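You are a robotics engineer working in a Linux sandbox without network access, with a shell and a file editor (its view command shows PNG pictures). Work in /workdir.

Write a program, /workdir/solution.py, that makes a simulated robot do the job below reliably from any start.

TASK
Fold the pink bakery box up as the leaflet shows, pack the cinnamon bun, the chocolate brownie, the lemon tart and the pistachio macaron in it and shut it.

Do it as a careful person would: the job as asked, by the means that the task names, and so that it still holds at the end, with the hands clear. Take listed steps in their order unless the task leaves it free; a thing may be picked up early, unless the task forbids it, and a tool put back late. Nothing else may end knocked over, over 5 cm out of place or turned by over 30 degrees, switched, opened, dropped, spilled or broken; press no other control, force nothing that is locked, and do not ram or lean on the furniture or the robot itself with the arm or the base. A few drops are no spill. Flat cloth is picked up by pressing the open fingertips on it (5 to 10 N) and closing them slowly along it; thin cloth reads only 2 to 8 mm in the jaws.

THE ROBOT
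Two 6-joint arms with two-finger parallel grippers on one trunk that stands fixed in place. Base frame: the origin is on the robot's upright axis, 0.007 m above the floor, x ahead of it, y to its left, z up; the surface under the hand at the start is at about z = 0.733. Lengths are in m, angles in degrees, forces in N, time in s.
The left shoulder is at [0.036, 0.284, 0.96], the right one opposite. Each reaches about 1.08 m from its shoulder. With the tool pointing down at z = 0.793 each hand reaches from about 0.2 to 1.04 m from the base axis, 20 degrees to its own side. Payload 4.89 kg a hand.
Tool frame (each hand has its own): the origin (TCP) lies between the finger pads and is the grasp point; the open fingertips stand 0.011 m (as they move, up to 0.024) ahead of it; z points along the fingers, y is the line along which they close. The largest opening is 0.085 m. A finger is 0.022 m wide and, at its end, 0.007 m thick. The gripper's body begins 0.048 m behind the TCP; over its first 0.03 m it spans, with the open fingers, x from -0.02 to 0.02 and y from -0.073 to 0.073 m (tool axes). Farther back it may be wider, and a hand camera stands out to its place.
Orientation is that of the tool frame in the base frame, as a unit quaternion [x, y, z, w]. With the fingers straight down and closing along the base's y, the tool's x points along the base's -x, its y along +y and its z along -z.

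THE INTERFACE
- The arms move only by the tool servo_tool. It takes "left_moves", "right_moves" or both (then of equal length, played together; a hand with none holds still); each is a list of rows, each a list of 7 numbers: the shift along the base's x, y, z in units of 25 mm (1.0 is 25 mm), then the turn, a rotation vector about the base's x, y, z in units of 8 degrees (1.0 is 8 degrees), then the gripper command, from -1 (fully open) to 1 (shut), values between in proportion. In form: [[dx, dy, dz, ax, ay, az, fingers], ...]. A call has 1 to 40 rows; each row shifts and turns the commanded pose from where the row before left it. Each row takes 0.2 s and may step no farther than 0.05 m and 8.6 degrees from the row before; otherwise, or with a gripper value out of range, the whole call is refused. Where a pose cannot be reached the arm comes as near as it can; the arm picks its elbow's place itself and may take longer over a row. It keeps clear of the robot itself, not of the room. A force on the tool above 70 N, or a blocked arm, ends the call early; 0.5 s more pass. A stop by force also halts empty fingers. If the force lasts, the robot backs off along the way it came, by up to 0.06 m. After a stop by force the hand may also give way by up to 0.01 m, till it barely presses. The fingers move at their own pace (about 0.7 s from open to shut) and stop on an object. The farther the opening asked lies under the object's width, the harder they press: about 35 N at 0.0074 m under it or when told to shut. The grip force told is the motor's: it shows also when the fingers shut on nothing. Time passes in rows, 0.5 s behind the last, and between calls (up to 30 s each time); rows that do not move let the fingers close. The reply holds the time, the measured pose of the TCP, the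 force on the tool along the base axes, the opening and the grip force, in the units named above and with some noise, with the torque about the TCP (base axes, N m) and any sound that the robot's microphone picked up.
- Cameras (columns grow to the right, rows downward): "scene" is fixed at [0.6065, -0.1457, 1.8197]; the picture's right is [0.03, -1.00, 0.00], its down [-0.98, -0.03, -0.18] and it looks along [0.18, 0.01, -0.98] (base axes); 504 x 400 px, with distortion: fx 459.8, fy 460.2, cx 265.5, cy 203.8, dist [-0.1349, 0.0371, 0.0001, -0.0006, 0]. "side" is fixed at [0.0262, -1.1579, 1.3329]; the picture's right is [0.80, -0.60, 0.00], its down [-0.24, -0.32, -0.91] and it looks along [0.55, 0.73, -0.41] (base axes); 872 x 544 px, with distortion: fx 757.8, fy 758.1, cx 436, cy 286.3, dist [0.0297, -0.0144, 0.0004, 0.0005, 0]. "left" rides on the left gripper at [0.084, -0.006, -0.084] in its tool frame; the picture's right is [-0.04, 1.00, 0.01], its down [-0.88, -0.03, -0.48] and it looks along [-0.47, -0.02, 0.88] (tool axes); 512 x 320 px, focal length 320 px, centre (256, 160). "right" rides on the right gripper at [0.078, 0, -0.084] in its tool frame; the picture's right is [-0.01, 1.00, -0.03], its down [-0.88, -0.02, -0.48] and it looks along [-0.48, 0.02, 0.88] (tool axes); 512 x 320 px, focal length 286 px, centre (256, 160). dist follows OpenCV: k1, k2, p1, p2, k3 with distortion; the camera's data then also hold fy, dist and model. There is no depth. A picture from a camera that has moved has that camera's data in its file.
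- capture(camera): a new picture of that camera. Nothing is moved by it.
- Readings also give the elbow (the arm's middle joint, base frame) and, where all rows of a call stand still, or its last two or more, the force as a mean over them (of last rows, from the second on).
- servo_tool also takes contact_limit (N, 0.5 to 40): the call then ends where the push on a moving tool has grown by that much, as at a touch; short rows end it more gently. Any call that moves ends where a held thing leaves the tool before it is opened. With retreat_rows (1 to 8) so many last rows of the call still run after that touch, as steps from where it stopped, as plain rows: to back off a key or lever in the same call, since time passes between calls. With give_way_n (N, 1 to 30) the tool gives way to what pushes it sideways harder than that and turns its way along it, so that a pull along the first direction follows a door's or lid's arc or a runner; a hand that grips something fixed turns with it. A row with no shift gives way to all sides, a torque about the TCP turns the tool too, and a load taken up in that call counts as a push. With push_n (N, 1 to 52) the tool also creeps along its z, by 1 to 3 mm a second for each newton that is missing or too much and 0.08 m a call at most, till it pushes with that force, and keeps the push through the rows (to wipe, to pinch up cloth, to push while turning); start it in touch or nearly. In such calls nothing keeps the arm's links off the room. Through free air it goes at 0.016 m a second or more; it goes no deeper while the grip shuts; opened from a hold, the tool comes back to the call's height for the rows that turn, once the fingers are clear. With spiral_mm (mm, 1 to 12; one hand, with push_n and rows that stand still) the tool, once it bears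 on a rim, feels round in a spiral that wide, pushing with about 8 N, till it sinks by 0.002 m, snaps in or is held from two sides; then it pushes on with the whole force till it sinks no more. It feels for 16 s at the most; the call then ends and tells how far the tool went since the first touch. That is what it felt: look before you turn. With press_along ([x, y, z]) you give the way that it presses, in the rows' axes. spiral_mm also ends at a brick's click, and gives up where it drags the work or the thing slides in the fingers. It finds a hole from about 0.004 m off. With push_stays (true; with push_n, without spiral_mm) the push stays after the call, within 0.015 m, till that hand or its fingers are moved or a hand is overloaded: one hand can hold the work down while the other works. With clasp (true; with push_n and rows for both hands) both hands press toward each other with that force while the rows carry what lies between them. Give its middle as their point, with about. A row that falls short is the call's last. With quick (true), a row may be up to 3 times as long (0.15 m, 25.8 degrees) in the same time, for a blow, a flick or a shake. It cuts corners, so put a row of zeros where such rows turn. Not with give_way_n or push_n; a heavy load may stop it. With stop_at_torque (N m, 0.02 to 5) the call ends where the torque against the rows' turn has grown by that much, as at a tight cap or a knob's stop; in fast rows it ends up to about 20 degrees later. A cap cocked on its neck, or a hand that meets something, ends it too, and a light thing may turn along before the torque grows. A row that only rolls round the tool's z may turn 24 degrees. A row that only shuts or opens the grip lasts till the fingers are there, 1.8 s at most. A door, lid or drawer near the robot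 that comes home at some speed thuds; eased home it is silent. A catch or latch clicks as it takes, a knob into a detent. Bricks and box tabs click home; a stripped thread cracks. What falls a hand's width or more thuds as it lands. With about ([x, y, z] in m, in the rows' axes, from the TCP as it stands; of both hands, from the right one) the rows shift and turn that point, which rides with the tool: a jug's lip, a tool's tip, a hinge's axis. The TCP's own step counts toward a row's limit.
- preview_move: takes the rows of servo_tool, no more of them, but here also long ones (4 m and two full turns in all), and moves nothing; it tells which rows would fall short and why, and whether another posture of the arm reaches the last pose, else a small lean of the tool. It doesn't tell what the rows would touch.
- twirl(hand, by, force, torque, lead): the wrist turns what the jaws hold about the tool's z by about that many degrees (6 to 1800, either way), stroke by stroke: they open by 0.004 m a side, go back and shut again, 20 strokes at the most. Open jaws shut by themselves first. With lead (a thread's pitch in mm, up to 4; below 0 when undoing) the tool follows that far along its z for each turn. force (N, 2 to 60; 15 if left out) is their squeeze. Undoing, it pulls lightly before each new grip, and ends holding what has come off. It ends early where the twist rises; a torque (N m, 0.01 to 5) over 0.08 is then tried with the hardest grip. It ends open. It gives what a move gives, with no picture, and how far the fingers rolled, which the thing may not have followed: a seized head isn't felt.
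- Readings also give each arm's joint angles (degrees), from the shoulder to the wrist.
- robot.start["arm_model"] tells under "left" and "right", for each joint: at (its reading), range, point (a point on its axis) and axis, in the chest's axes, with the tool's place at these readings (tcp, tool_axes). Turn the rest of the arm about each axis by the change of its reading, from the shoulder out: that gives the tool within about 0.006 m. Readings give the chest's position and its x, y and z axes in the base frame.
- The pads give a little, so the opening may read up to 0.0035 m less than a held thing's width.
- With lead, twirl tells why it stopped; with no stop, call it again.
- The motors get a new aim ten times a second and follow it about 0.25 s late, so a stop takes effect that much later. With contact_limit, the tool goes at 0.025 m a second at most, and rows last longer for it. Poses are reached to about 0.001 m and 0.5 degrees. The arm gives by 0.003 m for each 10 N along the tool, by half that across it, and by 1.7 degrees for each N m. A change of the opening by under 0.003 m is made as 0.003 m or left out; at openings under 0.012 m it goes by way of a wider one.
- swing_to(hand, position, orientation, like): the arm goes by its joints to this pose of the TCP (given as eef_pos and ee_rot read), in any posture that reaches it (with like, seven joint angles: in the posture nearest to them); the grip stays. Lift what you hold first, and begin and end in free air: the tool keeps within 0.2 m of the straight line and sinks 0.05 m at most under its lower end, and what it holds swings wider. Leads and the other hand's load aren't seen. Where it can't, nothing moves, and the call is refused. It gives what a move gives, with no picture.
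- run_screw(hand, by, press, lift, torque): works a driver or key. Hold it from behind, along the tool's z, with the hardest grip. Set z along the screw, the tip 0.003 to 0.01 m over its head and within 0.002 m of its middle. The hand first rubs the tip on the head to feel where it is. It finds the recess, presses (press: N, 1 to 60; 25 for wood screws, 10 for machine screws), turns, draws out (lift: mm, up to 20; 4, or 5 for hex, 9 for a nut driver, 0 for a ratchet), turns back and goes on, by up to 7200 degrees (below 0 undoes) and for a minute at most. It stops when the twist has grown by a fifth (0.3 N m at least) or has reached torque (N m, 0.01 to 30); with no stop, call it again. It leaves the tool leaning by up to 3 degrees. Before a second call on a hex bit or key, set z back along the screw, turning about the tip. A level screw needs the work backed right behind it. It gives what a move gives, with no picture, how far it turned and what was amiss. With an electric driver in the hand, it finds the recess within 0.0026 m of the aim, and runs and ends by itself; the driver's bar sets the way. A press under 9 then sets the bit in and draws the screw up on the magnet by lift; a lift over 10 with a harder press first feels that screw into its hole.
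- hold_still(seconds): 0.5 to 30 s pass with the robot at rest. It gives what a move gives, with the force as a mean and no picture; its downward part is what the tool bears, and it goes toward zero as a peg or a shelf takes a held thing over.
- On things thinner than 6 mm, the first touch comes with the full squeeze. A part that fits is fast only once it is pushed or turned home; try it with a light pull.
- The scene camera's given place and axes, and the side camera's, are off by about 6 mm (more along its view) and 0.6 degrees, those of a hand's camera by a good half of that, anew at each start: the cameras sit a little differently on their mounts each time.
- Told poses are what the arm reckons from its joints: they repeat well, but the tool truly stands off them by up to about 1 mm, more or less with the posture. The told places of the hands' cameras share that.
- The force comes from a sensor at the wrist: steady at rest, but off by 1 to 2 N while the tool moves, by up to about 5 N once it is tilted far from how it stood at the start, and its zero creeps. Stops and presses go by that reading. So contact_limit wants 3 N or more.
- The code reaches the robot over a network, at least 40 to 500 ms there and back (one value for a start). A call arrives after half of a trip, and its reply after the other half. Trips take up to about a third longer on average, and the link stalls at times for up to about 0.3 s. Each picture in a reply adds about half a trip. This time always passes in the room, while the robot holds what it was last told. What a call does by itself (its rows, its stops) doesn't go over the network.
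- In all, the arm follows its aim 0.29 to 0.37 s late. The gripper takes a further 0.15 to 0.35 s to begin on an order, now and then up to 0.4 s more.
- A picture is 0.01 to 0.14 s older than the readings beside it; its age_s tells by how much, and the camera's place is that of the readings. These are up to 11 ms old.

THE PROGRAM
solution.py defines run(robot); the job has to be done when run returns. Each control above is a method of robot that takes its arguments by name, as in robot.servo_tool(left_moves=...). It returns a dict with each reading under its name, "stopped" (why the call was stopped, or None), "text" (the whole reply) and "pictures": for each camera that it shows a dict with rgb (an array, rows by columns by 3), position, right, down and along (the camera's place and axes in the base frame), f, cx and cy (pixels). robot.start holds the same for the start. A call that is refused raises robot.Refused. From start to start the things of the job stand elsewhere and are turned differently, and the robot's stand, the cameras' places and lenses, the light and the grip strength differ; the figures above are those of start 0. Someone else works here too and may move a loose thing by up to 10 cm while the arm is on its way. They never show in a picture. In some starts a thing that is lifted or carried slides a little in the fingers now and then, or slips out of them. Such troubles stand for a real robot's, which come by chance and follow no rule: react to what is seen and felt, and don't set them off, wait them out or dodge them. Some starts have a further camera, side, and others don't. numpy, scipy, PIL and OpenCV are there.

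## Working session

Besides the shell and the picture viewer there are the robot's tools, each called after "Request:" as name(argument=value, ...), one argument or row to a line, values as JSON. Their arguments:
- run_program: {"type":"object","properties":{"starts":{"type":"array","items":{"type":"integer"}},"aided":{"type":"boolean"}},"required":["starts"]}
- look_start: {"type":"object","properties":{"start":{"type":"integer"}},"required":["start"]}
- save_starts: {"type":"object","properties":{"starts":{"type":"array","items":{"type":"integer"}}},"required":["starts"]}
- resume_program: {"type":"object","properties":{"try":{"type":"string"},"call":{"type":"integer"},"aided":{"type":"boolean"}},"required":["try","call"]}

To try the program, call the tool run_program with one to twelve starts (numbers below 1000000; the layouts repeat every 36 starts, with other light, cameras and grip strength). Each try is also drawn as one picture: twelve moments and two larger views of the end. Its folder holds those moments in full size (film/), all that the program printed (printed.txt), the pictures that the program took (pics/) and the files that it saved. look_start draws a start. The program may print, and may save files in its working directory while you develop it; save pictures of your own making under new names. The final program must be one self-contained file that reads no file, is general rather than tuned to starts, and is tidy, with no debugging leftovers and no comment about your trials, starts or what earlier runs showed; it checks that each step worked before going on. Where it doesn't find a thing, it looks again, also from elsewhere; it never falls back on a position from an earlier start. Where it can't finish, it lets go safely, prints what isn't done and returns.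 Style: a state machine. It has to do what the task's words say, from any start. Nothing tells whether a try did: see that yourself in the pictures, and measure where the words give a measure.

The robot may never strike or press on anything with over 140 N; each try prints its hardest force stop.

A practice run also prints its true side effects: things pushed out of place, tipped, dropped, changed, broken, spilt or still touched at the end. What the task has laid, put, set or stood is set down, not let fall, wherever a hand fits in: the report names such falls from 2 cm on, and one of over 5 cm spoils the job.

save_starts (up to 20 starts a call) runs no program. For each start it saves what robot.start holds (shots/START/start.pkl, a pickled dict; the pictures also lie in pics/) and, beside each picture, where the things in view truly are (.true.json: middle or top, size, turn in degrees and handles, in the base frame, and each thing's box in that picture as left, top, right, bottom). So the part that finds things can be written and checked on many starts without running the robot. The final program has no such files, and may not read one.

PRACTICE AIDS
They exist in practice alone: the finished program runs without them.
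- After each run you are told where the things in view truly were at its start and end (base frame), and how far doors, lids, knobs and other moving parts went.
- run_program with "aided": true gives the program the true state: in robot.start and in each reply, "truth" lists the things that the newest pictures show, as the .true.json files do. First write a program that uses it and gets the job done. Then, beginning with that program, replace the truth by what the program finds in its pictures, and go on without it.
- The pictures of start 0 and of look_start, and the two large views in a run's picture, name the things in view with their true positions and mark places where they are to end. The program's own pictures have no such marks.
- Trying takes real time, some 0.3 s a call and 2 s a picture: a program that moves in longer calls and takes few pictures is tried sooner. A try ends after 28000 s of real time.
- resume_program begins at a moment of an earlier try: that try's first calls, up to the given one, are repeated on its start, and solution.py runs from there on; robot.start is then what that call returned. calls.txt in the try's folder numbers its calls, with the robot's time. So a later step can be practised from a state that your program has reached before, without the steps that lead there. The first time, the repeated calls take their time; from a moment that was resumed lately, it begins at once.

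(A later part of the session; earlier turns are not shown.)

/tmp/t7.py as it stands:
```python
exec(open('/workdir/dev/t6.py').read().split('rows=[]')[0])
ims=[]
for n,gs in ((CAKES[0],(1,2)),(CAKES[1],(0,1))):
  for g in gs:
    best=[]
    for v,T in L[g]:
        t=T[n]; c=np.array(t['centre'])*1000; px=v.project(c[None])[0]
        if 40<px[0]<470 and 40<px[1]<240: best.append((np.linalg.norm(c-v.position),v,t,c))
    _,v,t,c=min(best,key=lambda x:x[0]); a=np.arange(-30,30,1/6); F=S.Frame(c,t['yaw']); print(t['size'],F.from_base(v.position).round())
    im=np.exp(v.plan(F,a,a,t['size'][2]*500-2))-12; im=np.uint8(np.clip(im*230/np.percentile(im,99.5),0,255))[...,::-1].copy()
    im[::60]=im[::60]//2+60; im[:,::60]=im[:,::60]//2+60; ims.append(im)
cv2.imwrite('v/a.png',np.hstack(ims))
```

```bash
cd /workdir && for f in dev/b.sh dev/hook.py dev/extra.py dev/sm.sh dev/st.sh dev/lg.sh dev/pk.py dev/dry2.py dev/t9.py dev/t7.py; do echo "=== $f"; cat $f; done
```

```text
=== dev/b.sh
#!/bin/bash
# b.sh [extra python]: development build
cd /workdir; cat src/[a-z]_*.py dev/hook.py dev/extra.py > solution.py; echo "$1" >> solution.py; python3 -c "import ast;ast.parse(open('/workdir/solution.py').read())"
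=== dev/hook.py


# ======================= development only
import pickle, time, traceback
np.set_printoptions(precision=1, suppress=True, linewidth=200)
AB = {'right side':'RS','left side':'LS','right front ear':'RFE','left front ear':'LFE','right back ear':'RBE','left back ear':'LBE','front wall':'FW','wall top':'WT','inner wall':'IW','back wall':'BW','lid':'LID','lid flap':'FLAP','right lid wing':'RW','left lid wing':'LW'}
def log(*a, both=False):
    for n in ('log.txt', 'sum.txt')[:1 + both]:
        with open(n, 'a') as f: print(*a, file=f)
fm = lambda x, d=0: ','.join(f'{v:.{d}f}' for v in np.round(x, d) + 0.0)
class Proxy:
    def __init__(s, robot):
        s.robot, s.start, s.Refused = robot, robot.start, robot.Refused
        s.n = 0; s.ang = {}; s.shown = {}; s.T = {}; s.job = None; s.clock = 0; s.note(robot.start)
    def note(s, r):
        s.T.update({t['name']: t for t in r.get('truth', [])}); s.clock = r.get('clock', s.clock)
        s.ang.update({AB[n[16:]]: t['now'] for n, t in s.T.items() if 'now' in t and n[16:] in AB})
    def err(s):
        b = s.T.get('pink bakery box'); f = s.job.box
        return f"[{fm(f.from_base(np.array(b['centre']) * 1000) - [0, 0, 1.5])} {(b['yaw'] - f.yaw) % 360 - 180:.0f} {b['tilt']}]".replace('-0 ', '0 ') if b else ''
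    def news(s, shown):
        new = {k: v for k, v in s.ang.items() if abs(v - shown.get(k, 0)) > (1.4 if shown is s.shown else 2.4)}; shown.update(new); e = s.err()
        out = (e if e != shown.get('box') else '') + ' ' + ' '.join(f'{k}{v:.0f}' for k, v in new.items()); shown['box'] = e
        for n, t in s.T.items():
            if 'box' not in n and 'centre' in t:
                c = np.array(t['centre']) * 1000
                if np.linalg.norm(c - shown.setdefault(n, c)) > 2.5: out += f" {n.split()[-1]}({fm(s.job.box.from_base(c))})" + (f"t{t['tilt']}" if t.get('tilt') else ''); shown[n] = c
        return out
    def call(s, name, kw):
        r = getattr(s.robot, name)(**kw); s.n += 1; s.note(r); A = s.job.arms; out = f'#{s.n} {s.clock:.0f}s '
        if name == 'capture':
            c = kw['camera']; out += c
            pickle.dump(dict(camera=c, picture=r['pictures'][c], T=s.T, ang=s.ang, state=s.state, box=(s.job.box.origin, s.job.box.yaw), angles=s.job.angles, mounts=s.job.mounts, reading={k: v for k, v in A.reading.items() if k[:4] in ('left', 'righ')}), open(f'v{s.n:03d}_{c}.pkl', 'wb'))
        else:
            old, A.reading = A.reading, r
            for h in HANDS:
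                if h + '_moves' in kw: out += f"{h[0].upper()}({fm(A.tip(h))}) F({fm(A.force(h))}) g{A.gap(h):.0f}/{A.squeeze(h):.0f} "
            A.reading = old
            if r['stopped']: out += 'STOP '
            if r['stopped'] and 'contact_limit' not in kw: log('   stop:', r['stopped'], both=True)
            out += ' '.join(l for l in r['text'].split('\n') if 'heard' in l)
        log(out, s.news(s.shown)); return r
    def servo_tool(s, **kw): return s.call('servo_tool', kw)
    def hold_still(s, **kw): return s.call('hold_still', kw)
    def capture(s, **kw): return s.call('capture', kw)
def plain(x):
    if isinstance(x, Frame): return ('#F', x.origin, x.yaw)
    if isinstance(x, View): return ('#V', x.camera, x.picture)
    if isinstance(x, tuple) and hasattr(x, '_fields'): return ('#N', type(x).__name__, [plain(y) for y in x])
    if isinstance(x, dict): return {k: plain(v) for k, v in x.items()}
    if isinstance(x, list): return [plain(v) for v in x]
    return x
def rich(x, mounts):
    if isinstance(x, tuple) and len(x) == 3 and isinstance(x[0], str) and x[0][0] == '#':
        return Frame(*x[1:]) if x[0] == '#F' else View(x[1], x[2], mounts) if x[0] == '#V' else globals()[x[1]](*[rich(y, mounts) for y in x[2]])
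    if isinstance(x, dict): return {k: rich(v, mounts) for k, v in x.items()}
    if isinstance(x, list): return [rich(v, mounts) for v in x]
    return x
class Halt(BaseException): pass
class DevJob(Job):
    def __init__(s, robot):
        P = Proxy(robot); super().__init__(P); P.job = s; s._k = 0; s._skip = 0; s._sum = {}
        if RESUME:
            d = pickle.load(open(f'/workdir/runs/{RESUME[0]}/st{RESUME[1]}.pkl', 'rb')); P.n = RESUME[1]; P.ang = d['ang']; P.T = {**d['T'], **P.T}
            s.mounts.update(d['job'].pop('mounts')); s.__dict__.update(rich(d['job'], s.mounts)); s.arms.__dict__.update(rich(d['arms'], s.mounts)); s._skip = RESUME[2] if len(RESUME) > 2 else d['k']; P.news(s._sum); P.news(P.shown)
    def locate(s, views, **o):
        m = super().locate(views, **o); log(f'   locate {m:.1f} share {fit_box(views, s.box, s.angles, searches=(2,))[1]:.2f}', s.robot.err(), *([f'{c[0]}({fm(v, 1)})' for c, v in s.mounts.items() if v.any()] if o.get('calibrate') else [])); return m
    def enter(s, step, *a):
        s._k += 1; P = s.robot; P.state = step.__name__ + ''.join(f'{x:+d}' if isinstance(x, int) else ' ' + str(x) for x in a); n = P.n
        if s._k < s._skip: return
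        pickle.dump(dict(k=s._k, ang=P.ang, T=P.T, job=plain({k: v for k, v in s.__dict__.items() if k not in ('robot', 'arms') and k[0] != '_'}), arms=plain({k: v for k, v in s.arms.__dict__.items() if k not in ('robot', 'reading')})), open(f'st{n}.pkl', 'wb'))
        if P.state == UNTIL: raise Halt()
        log('==', P.state)
        try: return super().enter(step, *a)
        except Failed as e: log('   FAILED', e, both=True); raise
        finally:
            log(f'{P.state}#{n}', P.news(s._sum), both=True); s.after(P.state, P.ang)
    def after(s, state, ang): pass
RESUME = None; UNTIL = None
def run(robot):
    try: DevJob(robot).run()
    except (Halt, Failed): pass
    except Exception: log(traceback.format_exc(), both=True)
=== dev/extra.py
def _after(s, state, ang):
    need = {'raise_side-1': ('RS', 60), 'raise_side+1': ('LS', 60), 'raise_front': ('FW', 18), 'crease_wing+1': ('LW', 70)}.get(state)
    if need and ang.get(need[0], 99) < need[1]: raise Halt()
DevJob.after = _after
def _pack(s):
    s.release_tray(); s.park('left'); s.look('scene'); A = s.arms; yaw = s.board.yaw - s.box.yaw
    for u, w in ((-60, 200), (-110, 120), (30, 120)):
        p = s.box.from_base(s.board.to_base([u, 0, w])); az = bearing(*(s.box.from_base(np.array([60, 420, 0])) - p)[:2])
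        for t in (0, 10, 20, 30, 40):
            if posture_in(s.box, 'left', at(p, stance(az - 180, az, t), 85))[0] > 10: break
        s.look_from('left', p, stance(az - 180, az, t))
_pack.__name__ = 'pack'; DevJob.pack = _pack

def _expect(s, hand, folds):
    s.angles.update(folds); s.look(hand); s.look('scene'); b = s.robot.T['pink bakery box']
    log('   off', s.robot.err()); s.arms.frame = Frame([b['centre'][0] * 1000, b['centre'][1] * 1000, s.box.origin[2]], s.box.yaw + (b['yaw'] - s.box.yaw) % 360 - 180)
DevJob.expect = _expect
=== dev/sm.sh
#!/bin/bash
cd /workdir; date; N=${1:-$(ls runs | tail -1 | cut -d_ -f1)}; for D in $(ls -dv runs/${N}_*); do echo "--- ${D#runs/}: $(sed 's/  */ /g; s/ $//' $D/sum.txt | tr '\n' '|')"; done
=== dev/st.sh
#!/bin/bash
# st.sh run state...: the log of these states
R=$1; shift; for S in "$@"; do awk -v s="== $S" '/^==/{on=($0==s)} on' /workdir/runs/$R/log.txt | sed 's/  */ /g; s/ $//; s/^\(#[0-9]*\) [0-9]*s/\1/' | grep -v '^#[0-9]* \(scene\|left\|right\)$' | tr '\n' ';'; echo; done
=== dev/lg.sh
#!/bin/bash
cd /workdir; date; N=$(ls runs | tail -1 | cut -d_ -f1); for D in runs/${N}_*; do echo $D; sed 's/  */ /g; s/-0,/0,/g; s/-0)/0)/g' $D/log.txt; done
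=== dev/pk.py
"""pk.py out cols scale run:state,state ... : montage of saved pickles (state or call number; state@cam)"""
import sys,pickle,glob,cv2,os,numpy as np
out,cols,scale=sys.argv[1],int(sys.argv[2]),float(sys.argv[3]); ims=[]
if os.path.exists(f'/workdir/v/{out}.png'): os.remove(f'/workdir/v/{out}.png')
for a in sys.argv[4:]:
    r,ns=a.split(':'); D=[(int(os.path.basename(f)[1:4]),pickle.load(open(f,'rb'))) for f in sorted(glob.glob(f'/workdir/runs/{r}/v*.pkl'))]
    for key in ns.split(','):
      for n,d in D:
        if key not in (str(n),d['state'],d['state']+'@'+d['camera']): continue
        im=np.array(d['picture']['rgb'])[...,::-1]
        if d['camera']=='scene':
            p=d['picture']; q=(d['box'][0]/1000+[0,-.06,0]-p['position'])@np.array([p['right'],p['down'],p['along']]).T; x,y=q[:2]/q[2]*p['f']+(p['cx'],p['cy'])
            im=cv2.getRectSubPix(np.ascontiguousarray(im),(320,200),(x,y))
        im=cv2.resize(im,(int(512*scale),int(320*scale)),interpolation=cv2.INTER_AREA); cv2.putText(im,f"{r[9:]}#{n} {d['state']}",(3,12),0,.4,(0,255,255),1); ims.append(im)
while len(ims)%cols: ims.append(ims[0]*0)
cv2.imwrite(f'/workdir/v/{out}.png',np.vstack([np.hstack(ims[i:i+cols]) for i in range(0,len(ims),cols)]))
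=== dev/dry2.py
"""dry run on a kinematic mock"""
import sys, pickle, os, glob, traceback, types
sys.path.insert(0, '/workdir/dev')
import kin
from kin import np, Rot, spheres, gap
from lay import truth
from multiprocessing import Pool
np.set_printoptions(precision=0, suppress=True, linewidth=200)
open('/tmp/solution_dry.py','w').write(''.join(open(f).read() for f in sorted(glob.glob('/workdir/src/[a-z]_*.py')))); sys.path.insert(0,'/tmp')
import solution_dry as S
E=pickle.load(open('/workdir/dev/edges.pkl','rb'))
CAKES=('cinnamon bun', 'chocolate brownie', 'lemon tart', 'pistachio macaron')
class Mock:
    class Refused(Exception): pass
    def __init__(s, i, verbose):
        s.start = pickle.load(open(f'/workdir/shots/{i}/start.pkl', 'rb')); s.T = truth(i); s.i = i
        s.st = {h: [np.array(s.start[h + '_eef_pos']) * 1000, Rot.from_quat(s.start[h + '_ee_rot']), 85.] for h in ('left', 'right')}
        s.cakes = np.array([[*(np.array(t['centre']) * 1000 + [dx, dy, 0]), 14] for n, t in s.T.items() if n in CAKES for dx in (-9, 9) for dy in (-9, 9)])
        s.t = 0; s.n = 0; s.verbose = verbose; s.worst = {}; s.state=''; s.notes=[]
        s.S = {h: spheres(h, *s.st[h]) for h in s.st}
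    def reply(s, stopped=None):
        r = dict(s.start); r.update(clock=round(s.t, 1), text='click', stopped=stopped)
        for h, (p, R, g) in s.st.items(): r.update({h + '_eef_pos': p / 1000, h + '_ee_rot': R.as_quat(), h + '_finger_gap': g / 1000, h+'_wrist_force':[0,0,s.push], h+'_finger_force':2.5})
        return r
    def servo_tool(s, **kw):
        H = [h for h in s.st if h + '_moves' in kw]; m = {}; s.n += 1; box=s.job.box; s.push=kw.get('push_n',0)
        def low(k, v, x=''):
            if k not in m or v < m[k][0]: m[k] = (round(float(v)), x)
        N = len(kw[H[0] + '_moves']); assert N <= 40
        if 'contact_limit' in kw: N=N//2
        for i in range(N):
            for h in H:
                row = np.array(kw[h + '_moves'][i]); st = s.st[h]; q0 = s.S[h][0]['q']
                assert np.linalg.norm(row[:3]) <= 2 and np.linalg.norm(row[3:6]) * 8 <= 8.6
                st[0] = st[0] + row[:3] * 25; st[1] = Rot.from_rotvec(row[3:6] * 8, degrees=True) * st[1]; st[2] = (1 - row[6]) * 42.5
                k, G, A = s.S[h] = spheres(h, *st); L = h[0].upper()
                low('reach' + L, k['slack']); low('j6' + L, 175 - abs(k['q'][5]) if abs(k['q'][5] - q0[5]) < 90 else -99); low('j5' + L, min(k['q'][4], 180 - k['q'][4]))
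                B = np.vstack([G[G[:, 3] > 7], A]); low('table' + L, (B[:, 2] - B[:, 3]).min() - E[s.i][0][0][2])
                if s.state[:4] not in ('pack','shut'): low('cake' + L, gap(np.vstack([G, A]), s.cakes)[0])
            d, x = gap(np.vstack(s.S['left'][1:]), np.vstack(s.S['right'][1:])); low('arms', d, box.from_base(x))
        s.t += N * .2 + 1
        who = s.state+':'+'/'.join(f'{f.lineno}' for f in traceback.extract_stack() if 'solution' in f.filename and f.name not in ('run','move','travel','enter','rise'))
        lim = dict(reach=8, j6=6, j5=25, table=15, cake=8, arms=15)
        if s.verbose: print(s.n, who, ' '.join(f'{k}{v[0]}{v[1]}' for k, v in m.items()))
        for k, v in m.items():
            key = (k, s.state)
            if v[0] < lim[k.rstrip('LR')] and (key not in s.worst or v[0] < s.worst[key][0]): s.worst[key] = (*v, who)
        return s.reply('touch' if 'contact_limit' in kw else None)
    def hold_still(s, seconds): s.t += seconds + .5; s.n += 1; return s.reply()
def one(i):
    r = Mock(i, '-v' in sys.argv); b,e,B=[S.Frame(*x) for x in E[i]]
    S.search_blank=lambda *a: b; S.search_table_edge=lambda *a: e; S.search_board=lambda *a: B
    class J(S.Job):
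        def look(s,c): return None
        def locate(s,*a,**k): return 0
        def expect(s,h,folds): s.angles.update(folds)
        def enter(s,step,*a):
            r.state=step.__name__+''.join(f'{x:+d}' for x in a); out=step(*a)
            if 'place' in r.state: r.notes.append(f'{e.from_base(s.box.origin)[:2]}{s.box.yaw-e.yaw:.0f}')
            return out
    exec(open('/workdir/dev/dryhook.py').read(),globals()|locals())
    r.job=J(r); r.job.run()
    return i,r.n,r.t,r.notes,r.worst
if __name__ == '__main__':
    R=Pool(os.cpu_count()).map(one,[int(a) for a in sys.argv[1:] if a[0]!='-'] or range(36)); agg={}
    print('calls',R[0][1],'time',round(R[0][2]))
    if '-n' in sys.argv: print('; '.join(f'{i}: '+' '.join(n) for i,_,_,n,_ in R))
    for i,_,_,_,w in R:
        for k,v in w.items(): agg.setdefault(k,[]).append((v[0],i,v[1],v[2]))
    for k,L in agg.items():
        L.sort(key=lambda x:x[:2]); print(k[0],L[0][3],L[0][2],f'n={len(L)}',' '.join(f'{i}:{v}' for v,i,_,_ in L[:8]))
=== dev/t9.py
import sys,pickle,glob,numpy as np,time
open('/tmp/sol_t5.py','w').write(''.join(open(f).read() for f in sorted(glob.glob('/workdir/src/[a-z]_*.py')))); sys.path.insert(0,'/tmp')
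import sol_t5 as S
sys.path.insert(0,'dev'); from lay import truth
from multiprocessing import Pool
E=pickle.load(open('/workdir/dev/edges.pkl','rb'))
def one(i):
    b,e,B=[S.Frame(*x) for x in E[i]]; T=truth(i); box=S.place_for_tray(e,B,S.place_for_blank(e,B,b))
    A={k:90 for k in S.PANELS if k!='base'}; A.update({'back':37,'lid':6,'flap':47})
    P={n:S.Frame([*np.array(T[n]['centre'][:2])*1000,box.origin[2]+12],T[n]['yaw']) for n in S.PASTRIES}; todo=list(P); out=[]
    while todo:
        t=max((S.plan_transfer(box,A,P,n) for n in todo),key=lambda t:t.merit); todo.remove(t.name)
        P[t.name]=S.Frame(box.to_base(t.slot),P[t.name].yaw+t.put-t.take); out.append((t.merit,f"{t.name.split()[1][:2]}{t.hand[0].upper()}{t.lean}:{t.merit:.0f}"))
    return min(out)[0],f'{i} '+' '.join(x[1] for x in out)
R=sorted(Pool(2).map(one,range(36))); print(' | '.join(x[1] for x in R[:18])); print([round(x[0]) for x in R])
=== dev/t7.py
exec(open('/workdir/dev/t6.py').read().split('rows=[]')[0])
from multiprocessing import Pool
for i in range(36):
    st=pickle.load(open(f'/workdir/shots/{i}/start.pkl','rb')); L.append([(S.View('scene',st['pictures']['scene'],{'scene':np.zeros(6)}),truth(i))])
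def one(n):
    out={}
    for gi,G in enumerate(L):
        for v,T in G:
            t=T[n]; c=np.array(t['centre'])*1000; px=v.project(c[None])[0]; foot=c-[0,0,t['size'][2]*500]
            s,f=S.search_pastry(v,S.PASTRIES[n],S.Frame(foot+[40,-30,0]),230); e=np.linalg.norm((f.origin-foot)[:2]); dy=(f.yaw-t['yaw']+180)%360-180
            k=('scene' if v.camera=='scene' else 'cal' if gi<6 else 'hand')
            if e<(25 if k=='scene' else 12): out.setdefault(k+' hit',[]).append((round(s,2),f'{s*100:.0f}'+(f'/{e:.1f}'+(f'/{dy:.0f}' if 'brown' in n else '') if k=='cal' else '')))
            else: out.setdefault(k+' miss',[]).append((-s,f'{s*100:.0f}'+('!' if k=='scene' or (30<px[0]<480 and 30<px[1]<200) else '')))
    return n+'\n'+'\n'.join(f'  {k} {len(x)}: '+' '.join(b for a,b in sorted(x)[:12]) for k,x in sorted(out.items()))
print('\n'.join(Pool(2).map(one,CAKES)))
```

View /workdir/start0/pics/000_side.png

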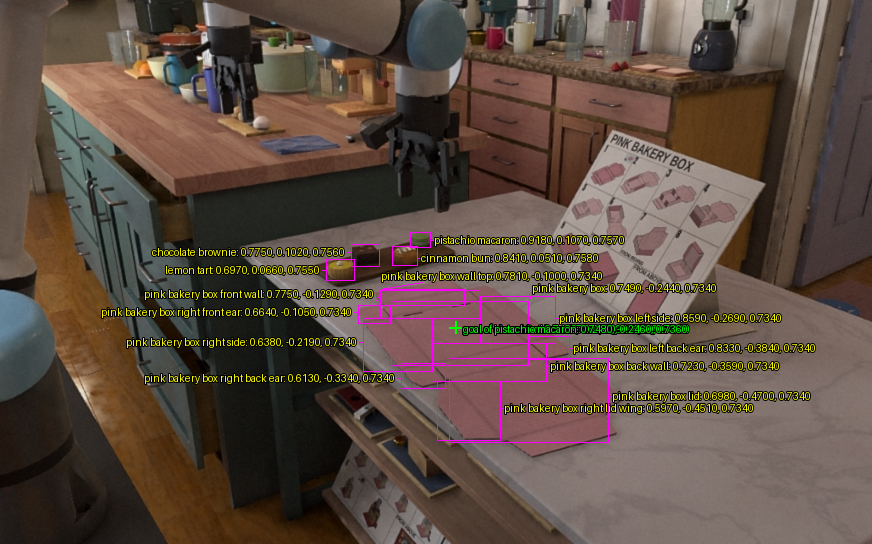

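```bash
cd /workdir && export OMP_NUM_THREADS=1 && dev/sm.sh 038 | cut -c1-1800 | grep -E "start10|start21" ; cat dev/t4.py; cat dev/t6.py | head -30; cat dev/dryhook.py; ls v | head -80
```

```text
--- 038_start10: find_blank#0 [6,0,4 0 0]|place_blank#5 [0,-1,2 0 0]|raise_side-1#29 [0,0,2 0 0] RS79|raise_side+1#55 LS80|turn_ear+1-1#79 LBE86 LS74|turn_ear-1-1#85 RBE87 RS73|turn_ear+1+1#91 [-3,-2,2 -1 0] LS81 LFE87|turn_ear-1+1#104 [0,0,2 0 0] RS80 RFE85|raise_front#117 WT12 FW31| stop: stopped in row 3 (left hand): the held thing left the tool; the commanded pose is now the measured one|roll_front#141 RS91 IW86 WT94 RFE90 LS91 FW90|place_tray#172 [2,-3,1 0 0]|raise_back+245#177 [0,0,1 0 0] LID18|bend_rim-1#186 RW44 LID5|bend_rim+1#196 LW43| stop: stopped in row 8 (right hand): the held thing left the tool; the commanded pose is now the measured one|bend_rim+0#206 FLAP48|lay_lid_flat#217 LID2|crease_wing-1#223 RW97|crease_wing+1#231 LW99|raise_back+203#239 [0,0,4 0 0] LID20|pack#248 [1,0,1 0 0] BW37 LID6|shut_lid#258 [0,0,1 0 0] RBE90 BW90 LID93 LBE90 FLAP86|
--- 038_start21: find_blank#0 [5,-6,2 0 0]|place_blank#5 [1,-1,2 0 0]|raise_side-1#29 [0,0,2 0 0] RS80|raise_side+1#56 LS80|turn_ear+1-1#80 LBE86 LS76|turn_ear-1-1#86 RBE87 RS74|turn_ear+1+1#92 [-3,-1,2 -1 0] LS81 LFE86|turn_ear-1+1#105 [0,0,2 0 0] RS80 RFE86|raise_front#118 FW32 WT11| stop: stopped in row 3 (left hand): the held thing left the tool; the commanded pose is now the measured one|roll_front#141 RS91 LBE84 RFE90 LS91 FW90 WT82 IW98 LFE90|place_tray#173 [3,-2,1 -1 0]|raise_back+245#178 [0,0,1 0 0] LID18 LBE86| stop: stopped in row 4 (right hand): the held thing left the tool; the commanded pose is now the measured one| stop: stopped in row 1 (right hand): the held thing left the tool; the commanded pose is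 now the measured one|bend_rim-1#187 RW51 LID4|bend_rim+1#199 LW53|bend_rim+0#209 FLAP48|lay_lid_flat#219|crease_wing-1#225 RW96|crease_wing+1#233 LW98|raise_back+203#241 [0,0,5 0 1] LID20|pack#250 [-1,0,1 0 0] BW36 LID5|shut_lid#260 [0,0,1 0 0] BW90 LID93 LBE90 FLAP87|
"""fit on saved check pictures: t4.py runglob [state..] ; draws with -d"""
import sys,pickle,glob,os,time,numpy as np,cv2
from multiprocessing import Pool
open('/tmp/sol_t4.py','w').write(''.join(open(f).read() for f in sorted(glob.glob('/workdir/src/[a-z]_*.py')))); sys.path.insert(0,'/tmp')
import sol_t4 as S
N={('side',-1):'RS',('side',1):'LS',('ear',-1,1):'RFE',('ear',1,1):'LFE',('ear',-1,-1):'RBE',('ear',1,-1):'LBE','front':'FW','top':'WT','inner':'IW','back':'BW','lid':'LID','flap':'FLAP',('wing',-1):'RW',('wing',1):'LW','base':'base'}
W={'raise_side-1':'RS','raise_side+1':'LS','turn_ear+1-1':'LBE','turn_ear-1-1':'RBE','turn_ear+1+1':'LFE','turn_ear-1+1':'RFE','raise_front':'FW WT IW','roll_front':'FW','lock_front':'FW','raise_back+245':'BW LID FLAP RW LW','raise_back+203':'BW LID FLAP RW LW','bend_rim-1':'RW','bend_rim+1':'LW','bend_rim+0':'FLAP','lay_lid_flat':'BW FLAP','crease_wing-1':'RW','crease_wing+1':'LW','shut_lid':'BW LID'}
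fm=lambda x:','.join(f'{v:.0f}' for v in np.round(x)+0.)
def groups(run):
    D=[(int(os.path.basename(f)[1:4]),pickle.load(open(f,'rb'))) for f in sorted(glob.glob(run+'/v*.pkl'))]
    return [(a,b) for (i,a),(j,b) in zip(D,D[1:]) if j==i+1 and b['camera']=='scene' and a['camera']!='scene']
def draw(v,f):
    im=np.array(v.picture['rgb'])[...,::-1].copy(); p,fl,px,n=v.outline(f.frame,f.angles); q=v.edges(f.frame,f.angles,1)
    for a,b,m in zip(px,q[2],q[3]): cv2.circle(im,tuple(int(round(t)) for t in a),1,(0,255,0) if m.any() and np.linalg.norm(a-b)<1.5 else (0,0,255),-1)
    return im
def one(run):
    out={}
    for a,b in groups(run):
        st=a['state']
        if st not in W or (states and st not in states): continue
        V=[S.View(d['camera'],d['picture'],a['mounts']) for d in (a,b)]; t=time.time(); f=S.fit_box(V,S.Frame(*a['box']),a['angles']); B=b['T']['pink bakery box']
        s=f"{run.split('start')[1]}:[{fm(f.frame.from_base(np.array(B['centre'])*1000)[:2])},{(B['yaw']-f.frame.yaw)%360-180:.0f}]{f.share*100:.0f}% ".replace('-0]','0]')
        for k,n in N.items():
            if n in W[st].split(): s+=f"{n[0] if ' ' in W[st] else ''}{f.angles.get(k,0):.0f}/{b['ang'].get(n,0):.0f}({f.rims[k].sum()}/{len(f.rims[k])})"
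        out.setdefault(st,[]).append((s,draw(V[0],f)))
    return out
states=[a for a in sys.argv[2:] if a!='-d']
if __name__=='__main__':
    R=Pool(2).map(one,sorted(glob.glob('/workdir/runs/'+sys.argv[1]))); ims=[]
    for st in W:
        L=[x for r in R for x in r.get(st,[])]; ims+=[cv2.resize(x[1],None,fx=.75,fy=.75,interpolation=cv2.INTER_AREA) for x in L]
        if L: print(st,' '.join(x[0] for x in L))
    if '-d' in sys.argv:
        while len(ims)%4: ims.append(ims[0]*0)
        cv2.imwrite('/workdir/v/a.png',np.vstack([np.hstack(ims[i:i+4]) for i in range(0,len(ims),4)]))
import sys,pickle,glob,numpy as np,cv2,json
open('/tmp/sol_t5.py','w').write(''.join(open(f).read() for f in sorted(glob.glob('/workdir/src/[a-z]_*.py')))); sys.path.insert(0,'/tmp')
import sol_t5 as S
sys.path.insert(0,'dev'); from lay import truth
CAKES=('cinnamon bun', 'chocolate brownie', 'lemon tart', 'pistachio macaron')
L=[]
for r in sorted(glob.glob('runs/038_*')):
    D=[pickle.load(open(f,'rb')) for f in sorted(glob.glob(r+'/v*_left.pkl'))]
    L.append([(S.View('left',d['picture'],d['mounts']),d['T']) for d in D if d['state']=='pack'])
for i in range(36):
    st=pickle.load(open(f'/workdir/shots/{i}/start.pkl','rb')); L.append([(S.View(h,st['pictures'][h],{h:np.zeros(6)}),truth(i)) for h in S.HANDS])
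rows=[]
for n in CAKES:
    ims=[]
    for G in L:
        best=[]
        for v,T in G:
            t=T[n]; c=np.array(t['centre'])*1000; px=v.project(c[None])[0]
            if 40<px[0]<470 and 40<px[1]<240: best.append((np.linalg.norm(c-v.position),v,t,c))
        if not best: continue
        _,v,t,c=min(best,key=lambda x:x[0]); a=np.arange(-40,40,.7)
        im=np.exp(v.plan(S.Frame(c,t['yaw']),a,a,t['size'][2]*500))-12; im=np.uint8(np.clip(im*230/np.percentile(im,99.5),0,255))[...,::-1].copy(); ims.append(im)
    rows.append(np.hstack((ims+[ims[0]*0]*13)[:13]))
    sz=np.array([truth(i)[n]['size'] for i in range(36)])*1000; print(n,len(ims),sz.min(0),sz.max(0))
cv2.imwrite('v/a.png',np.vstack(rows))
a.png
b.png
c.png
```

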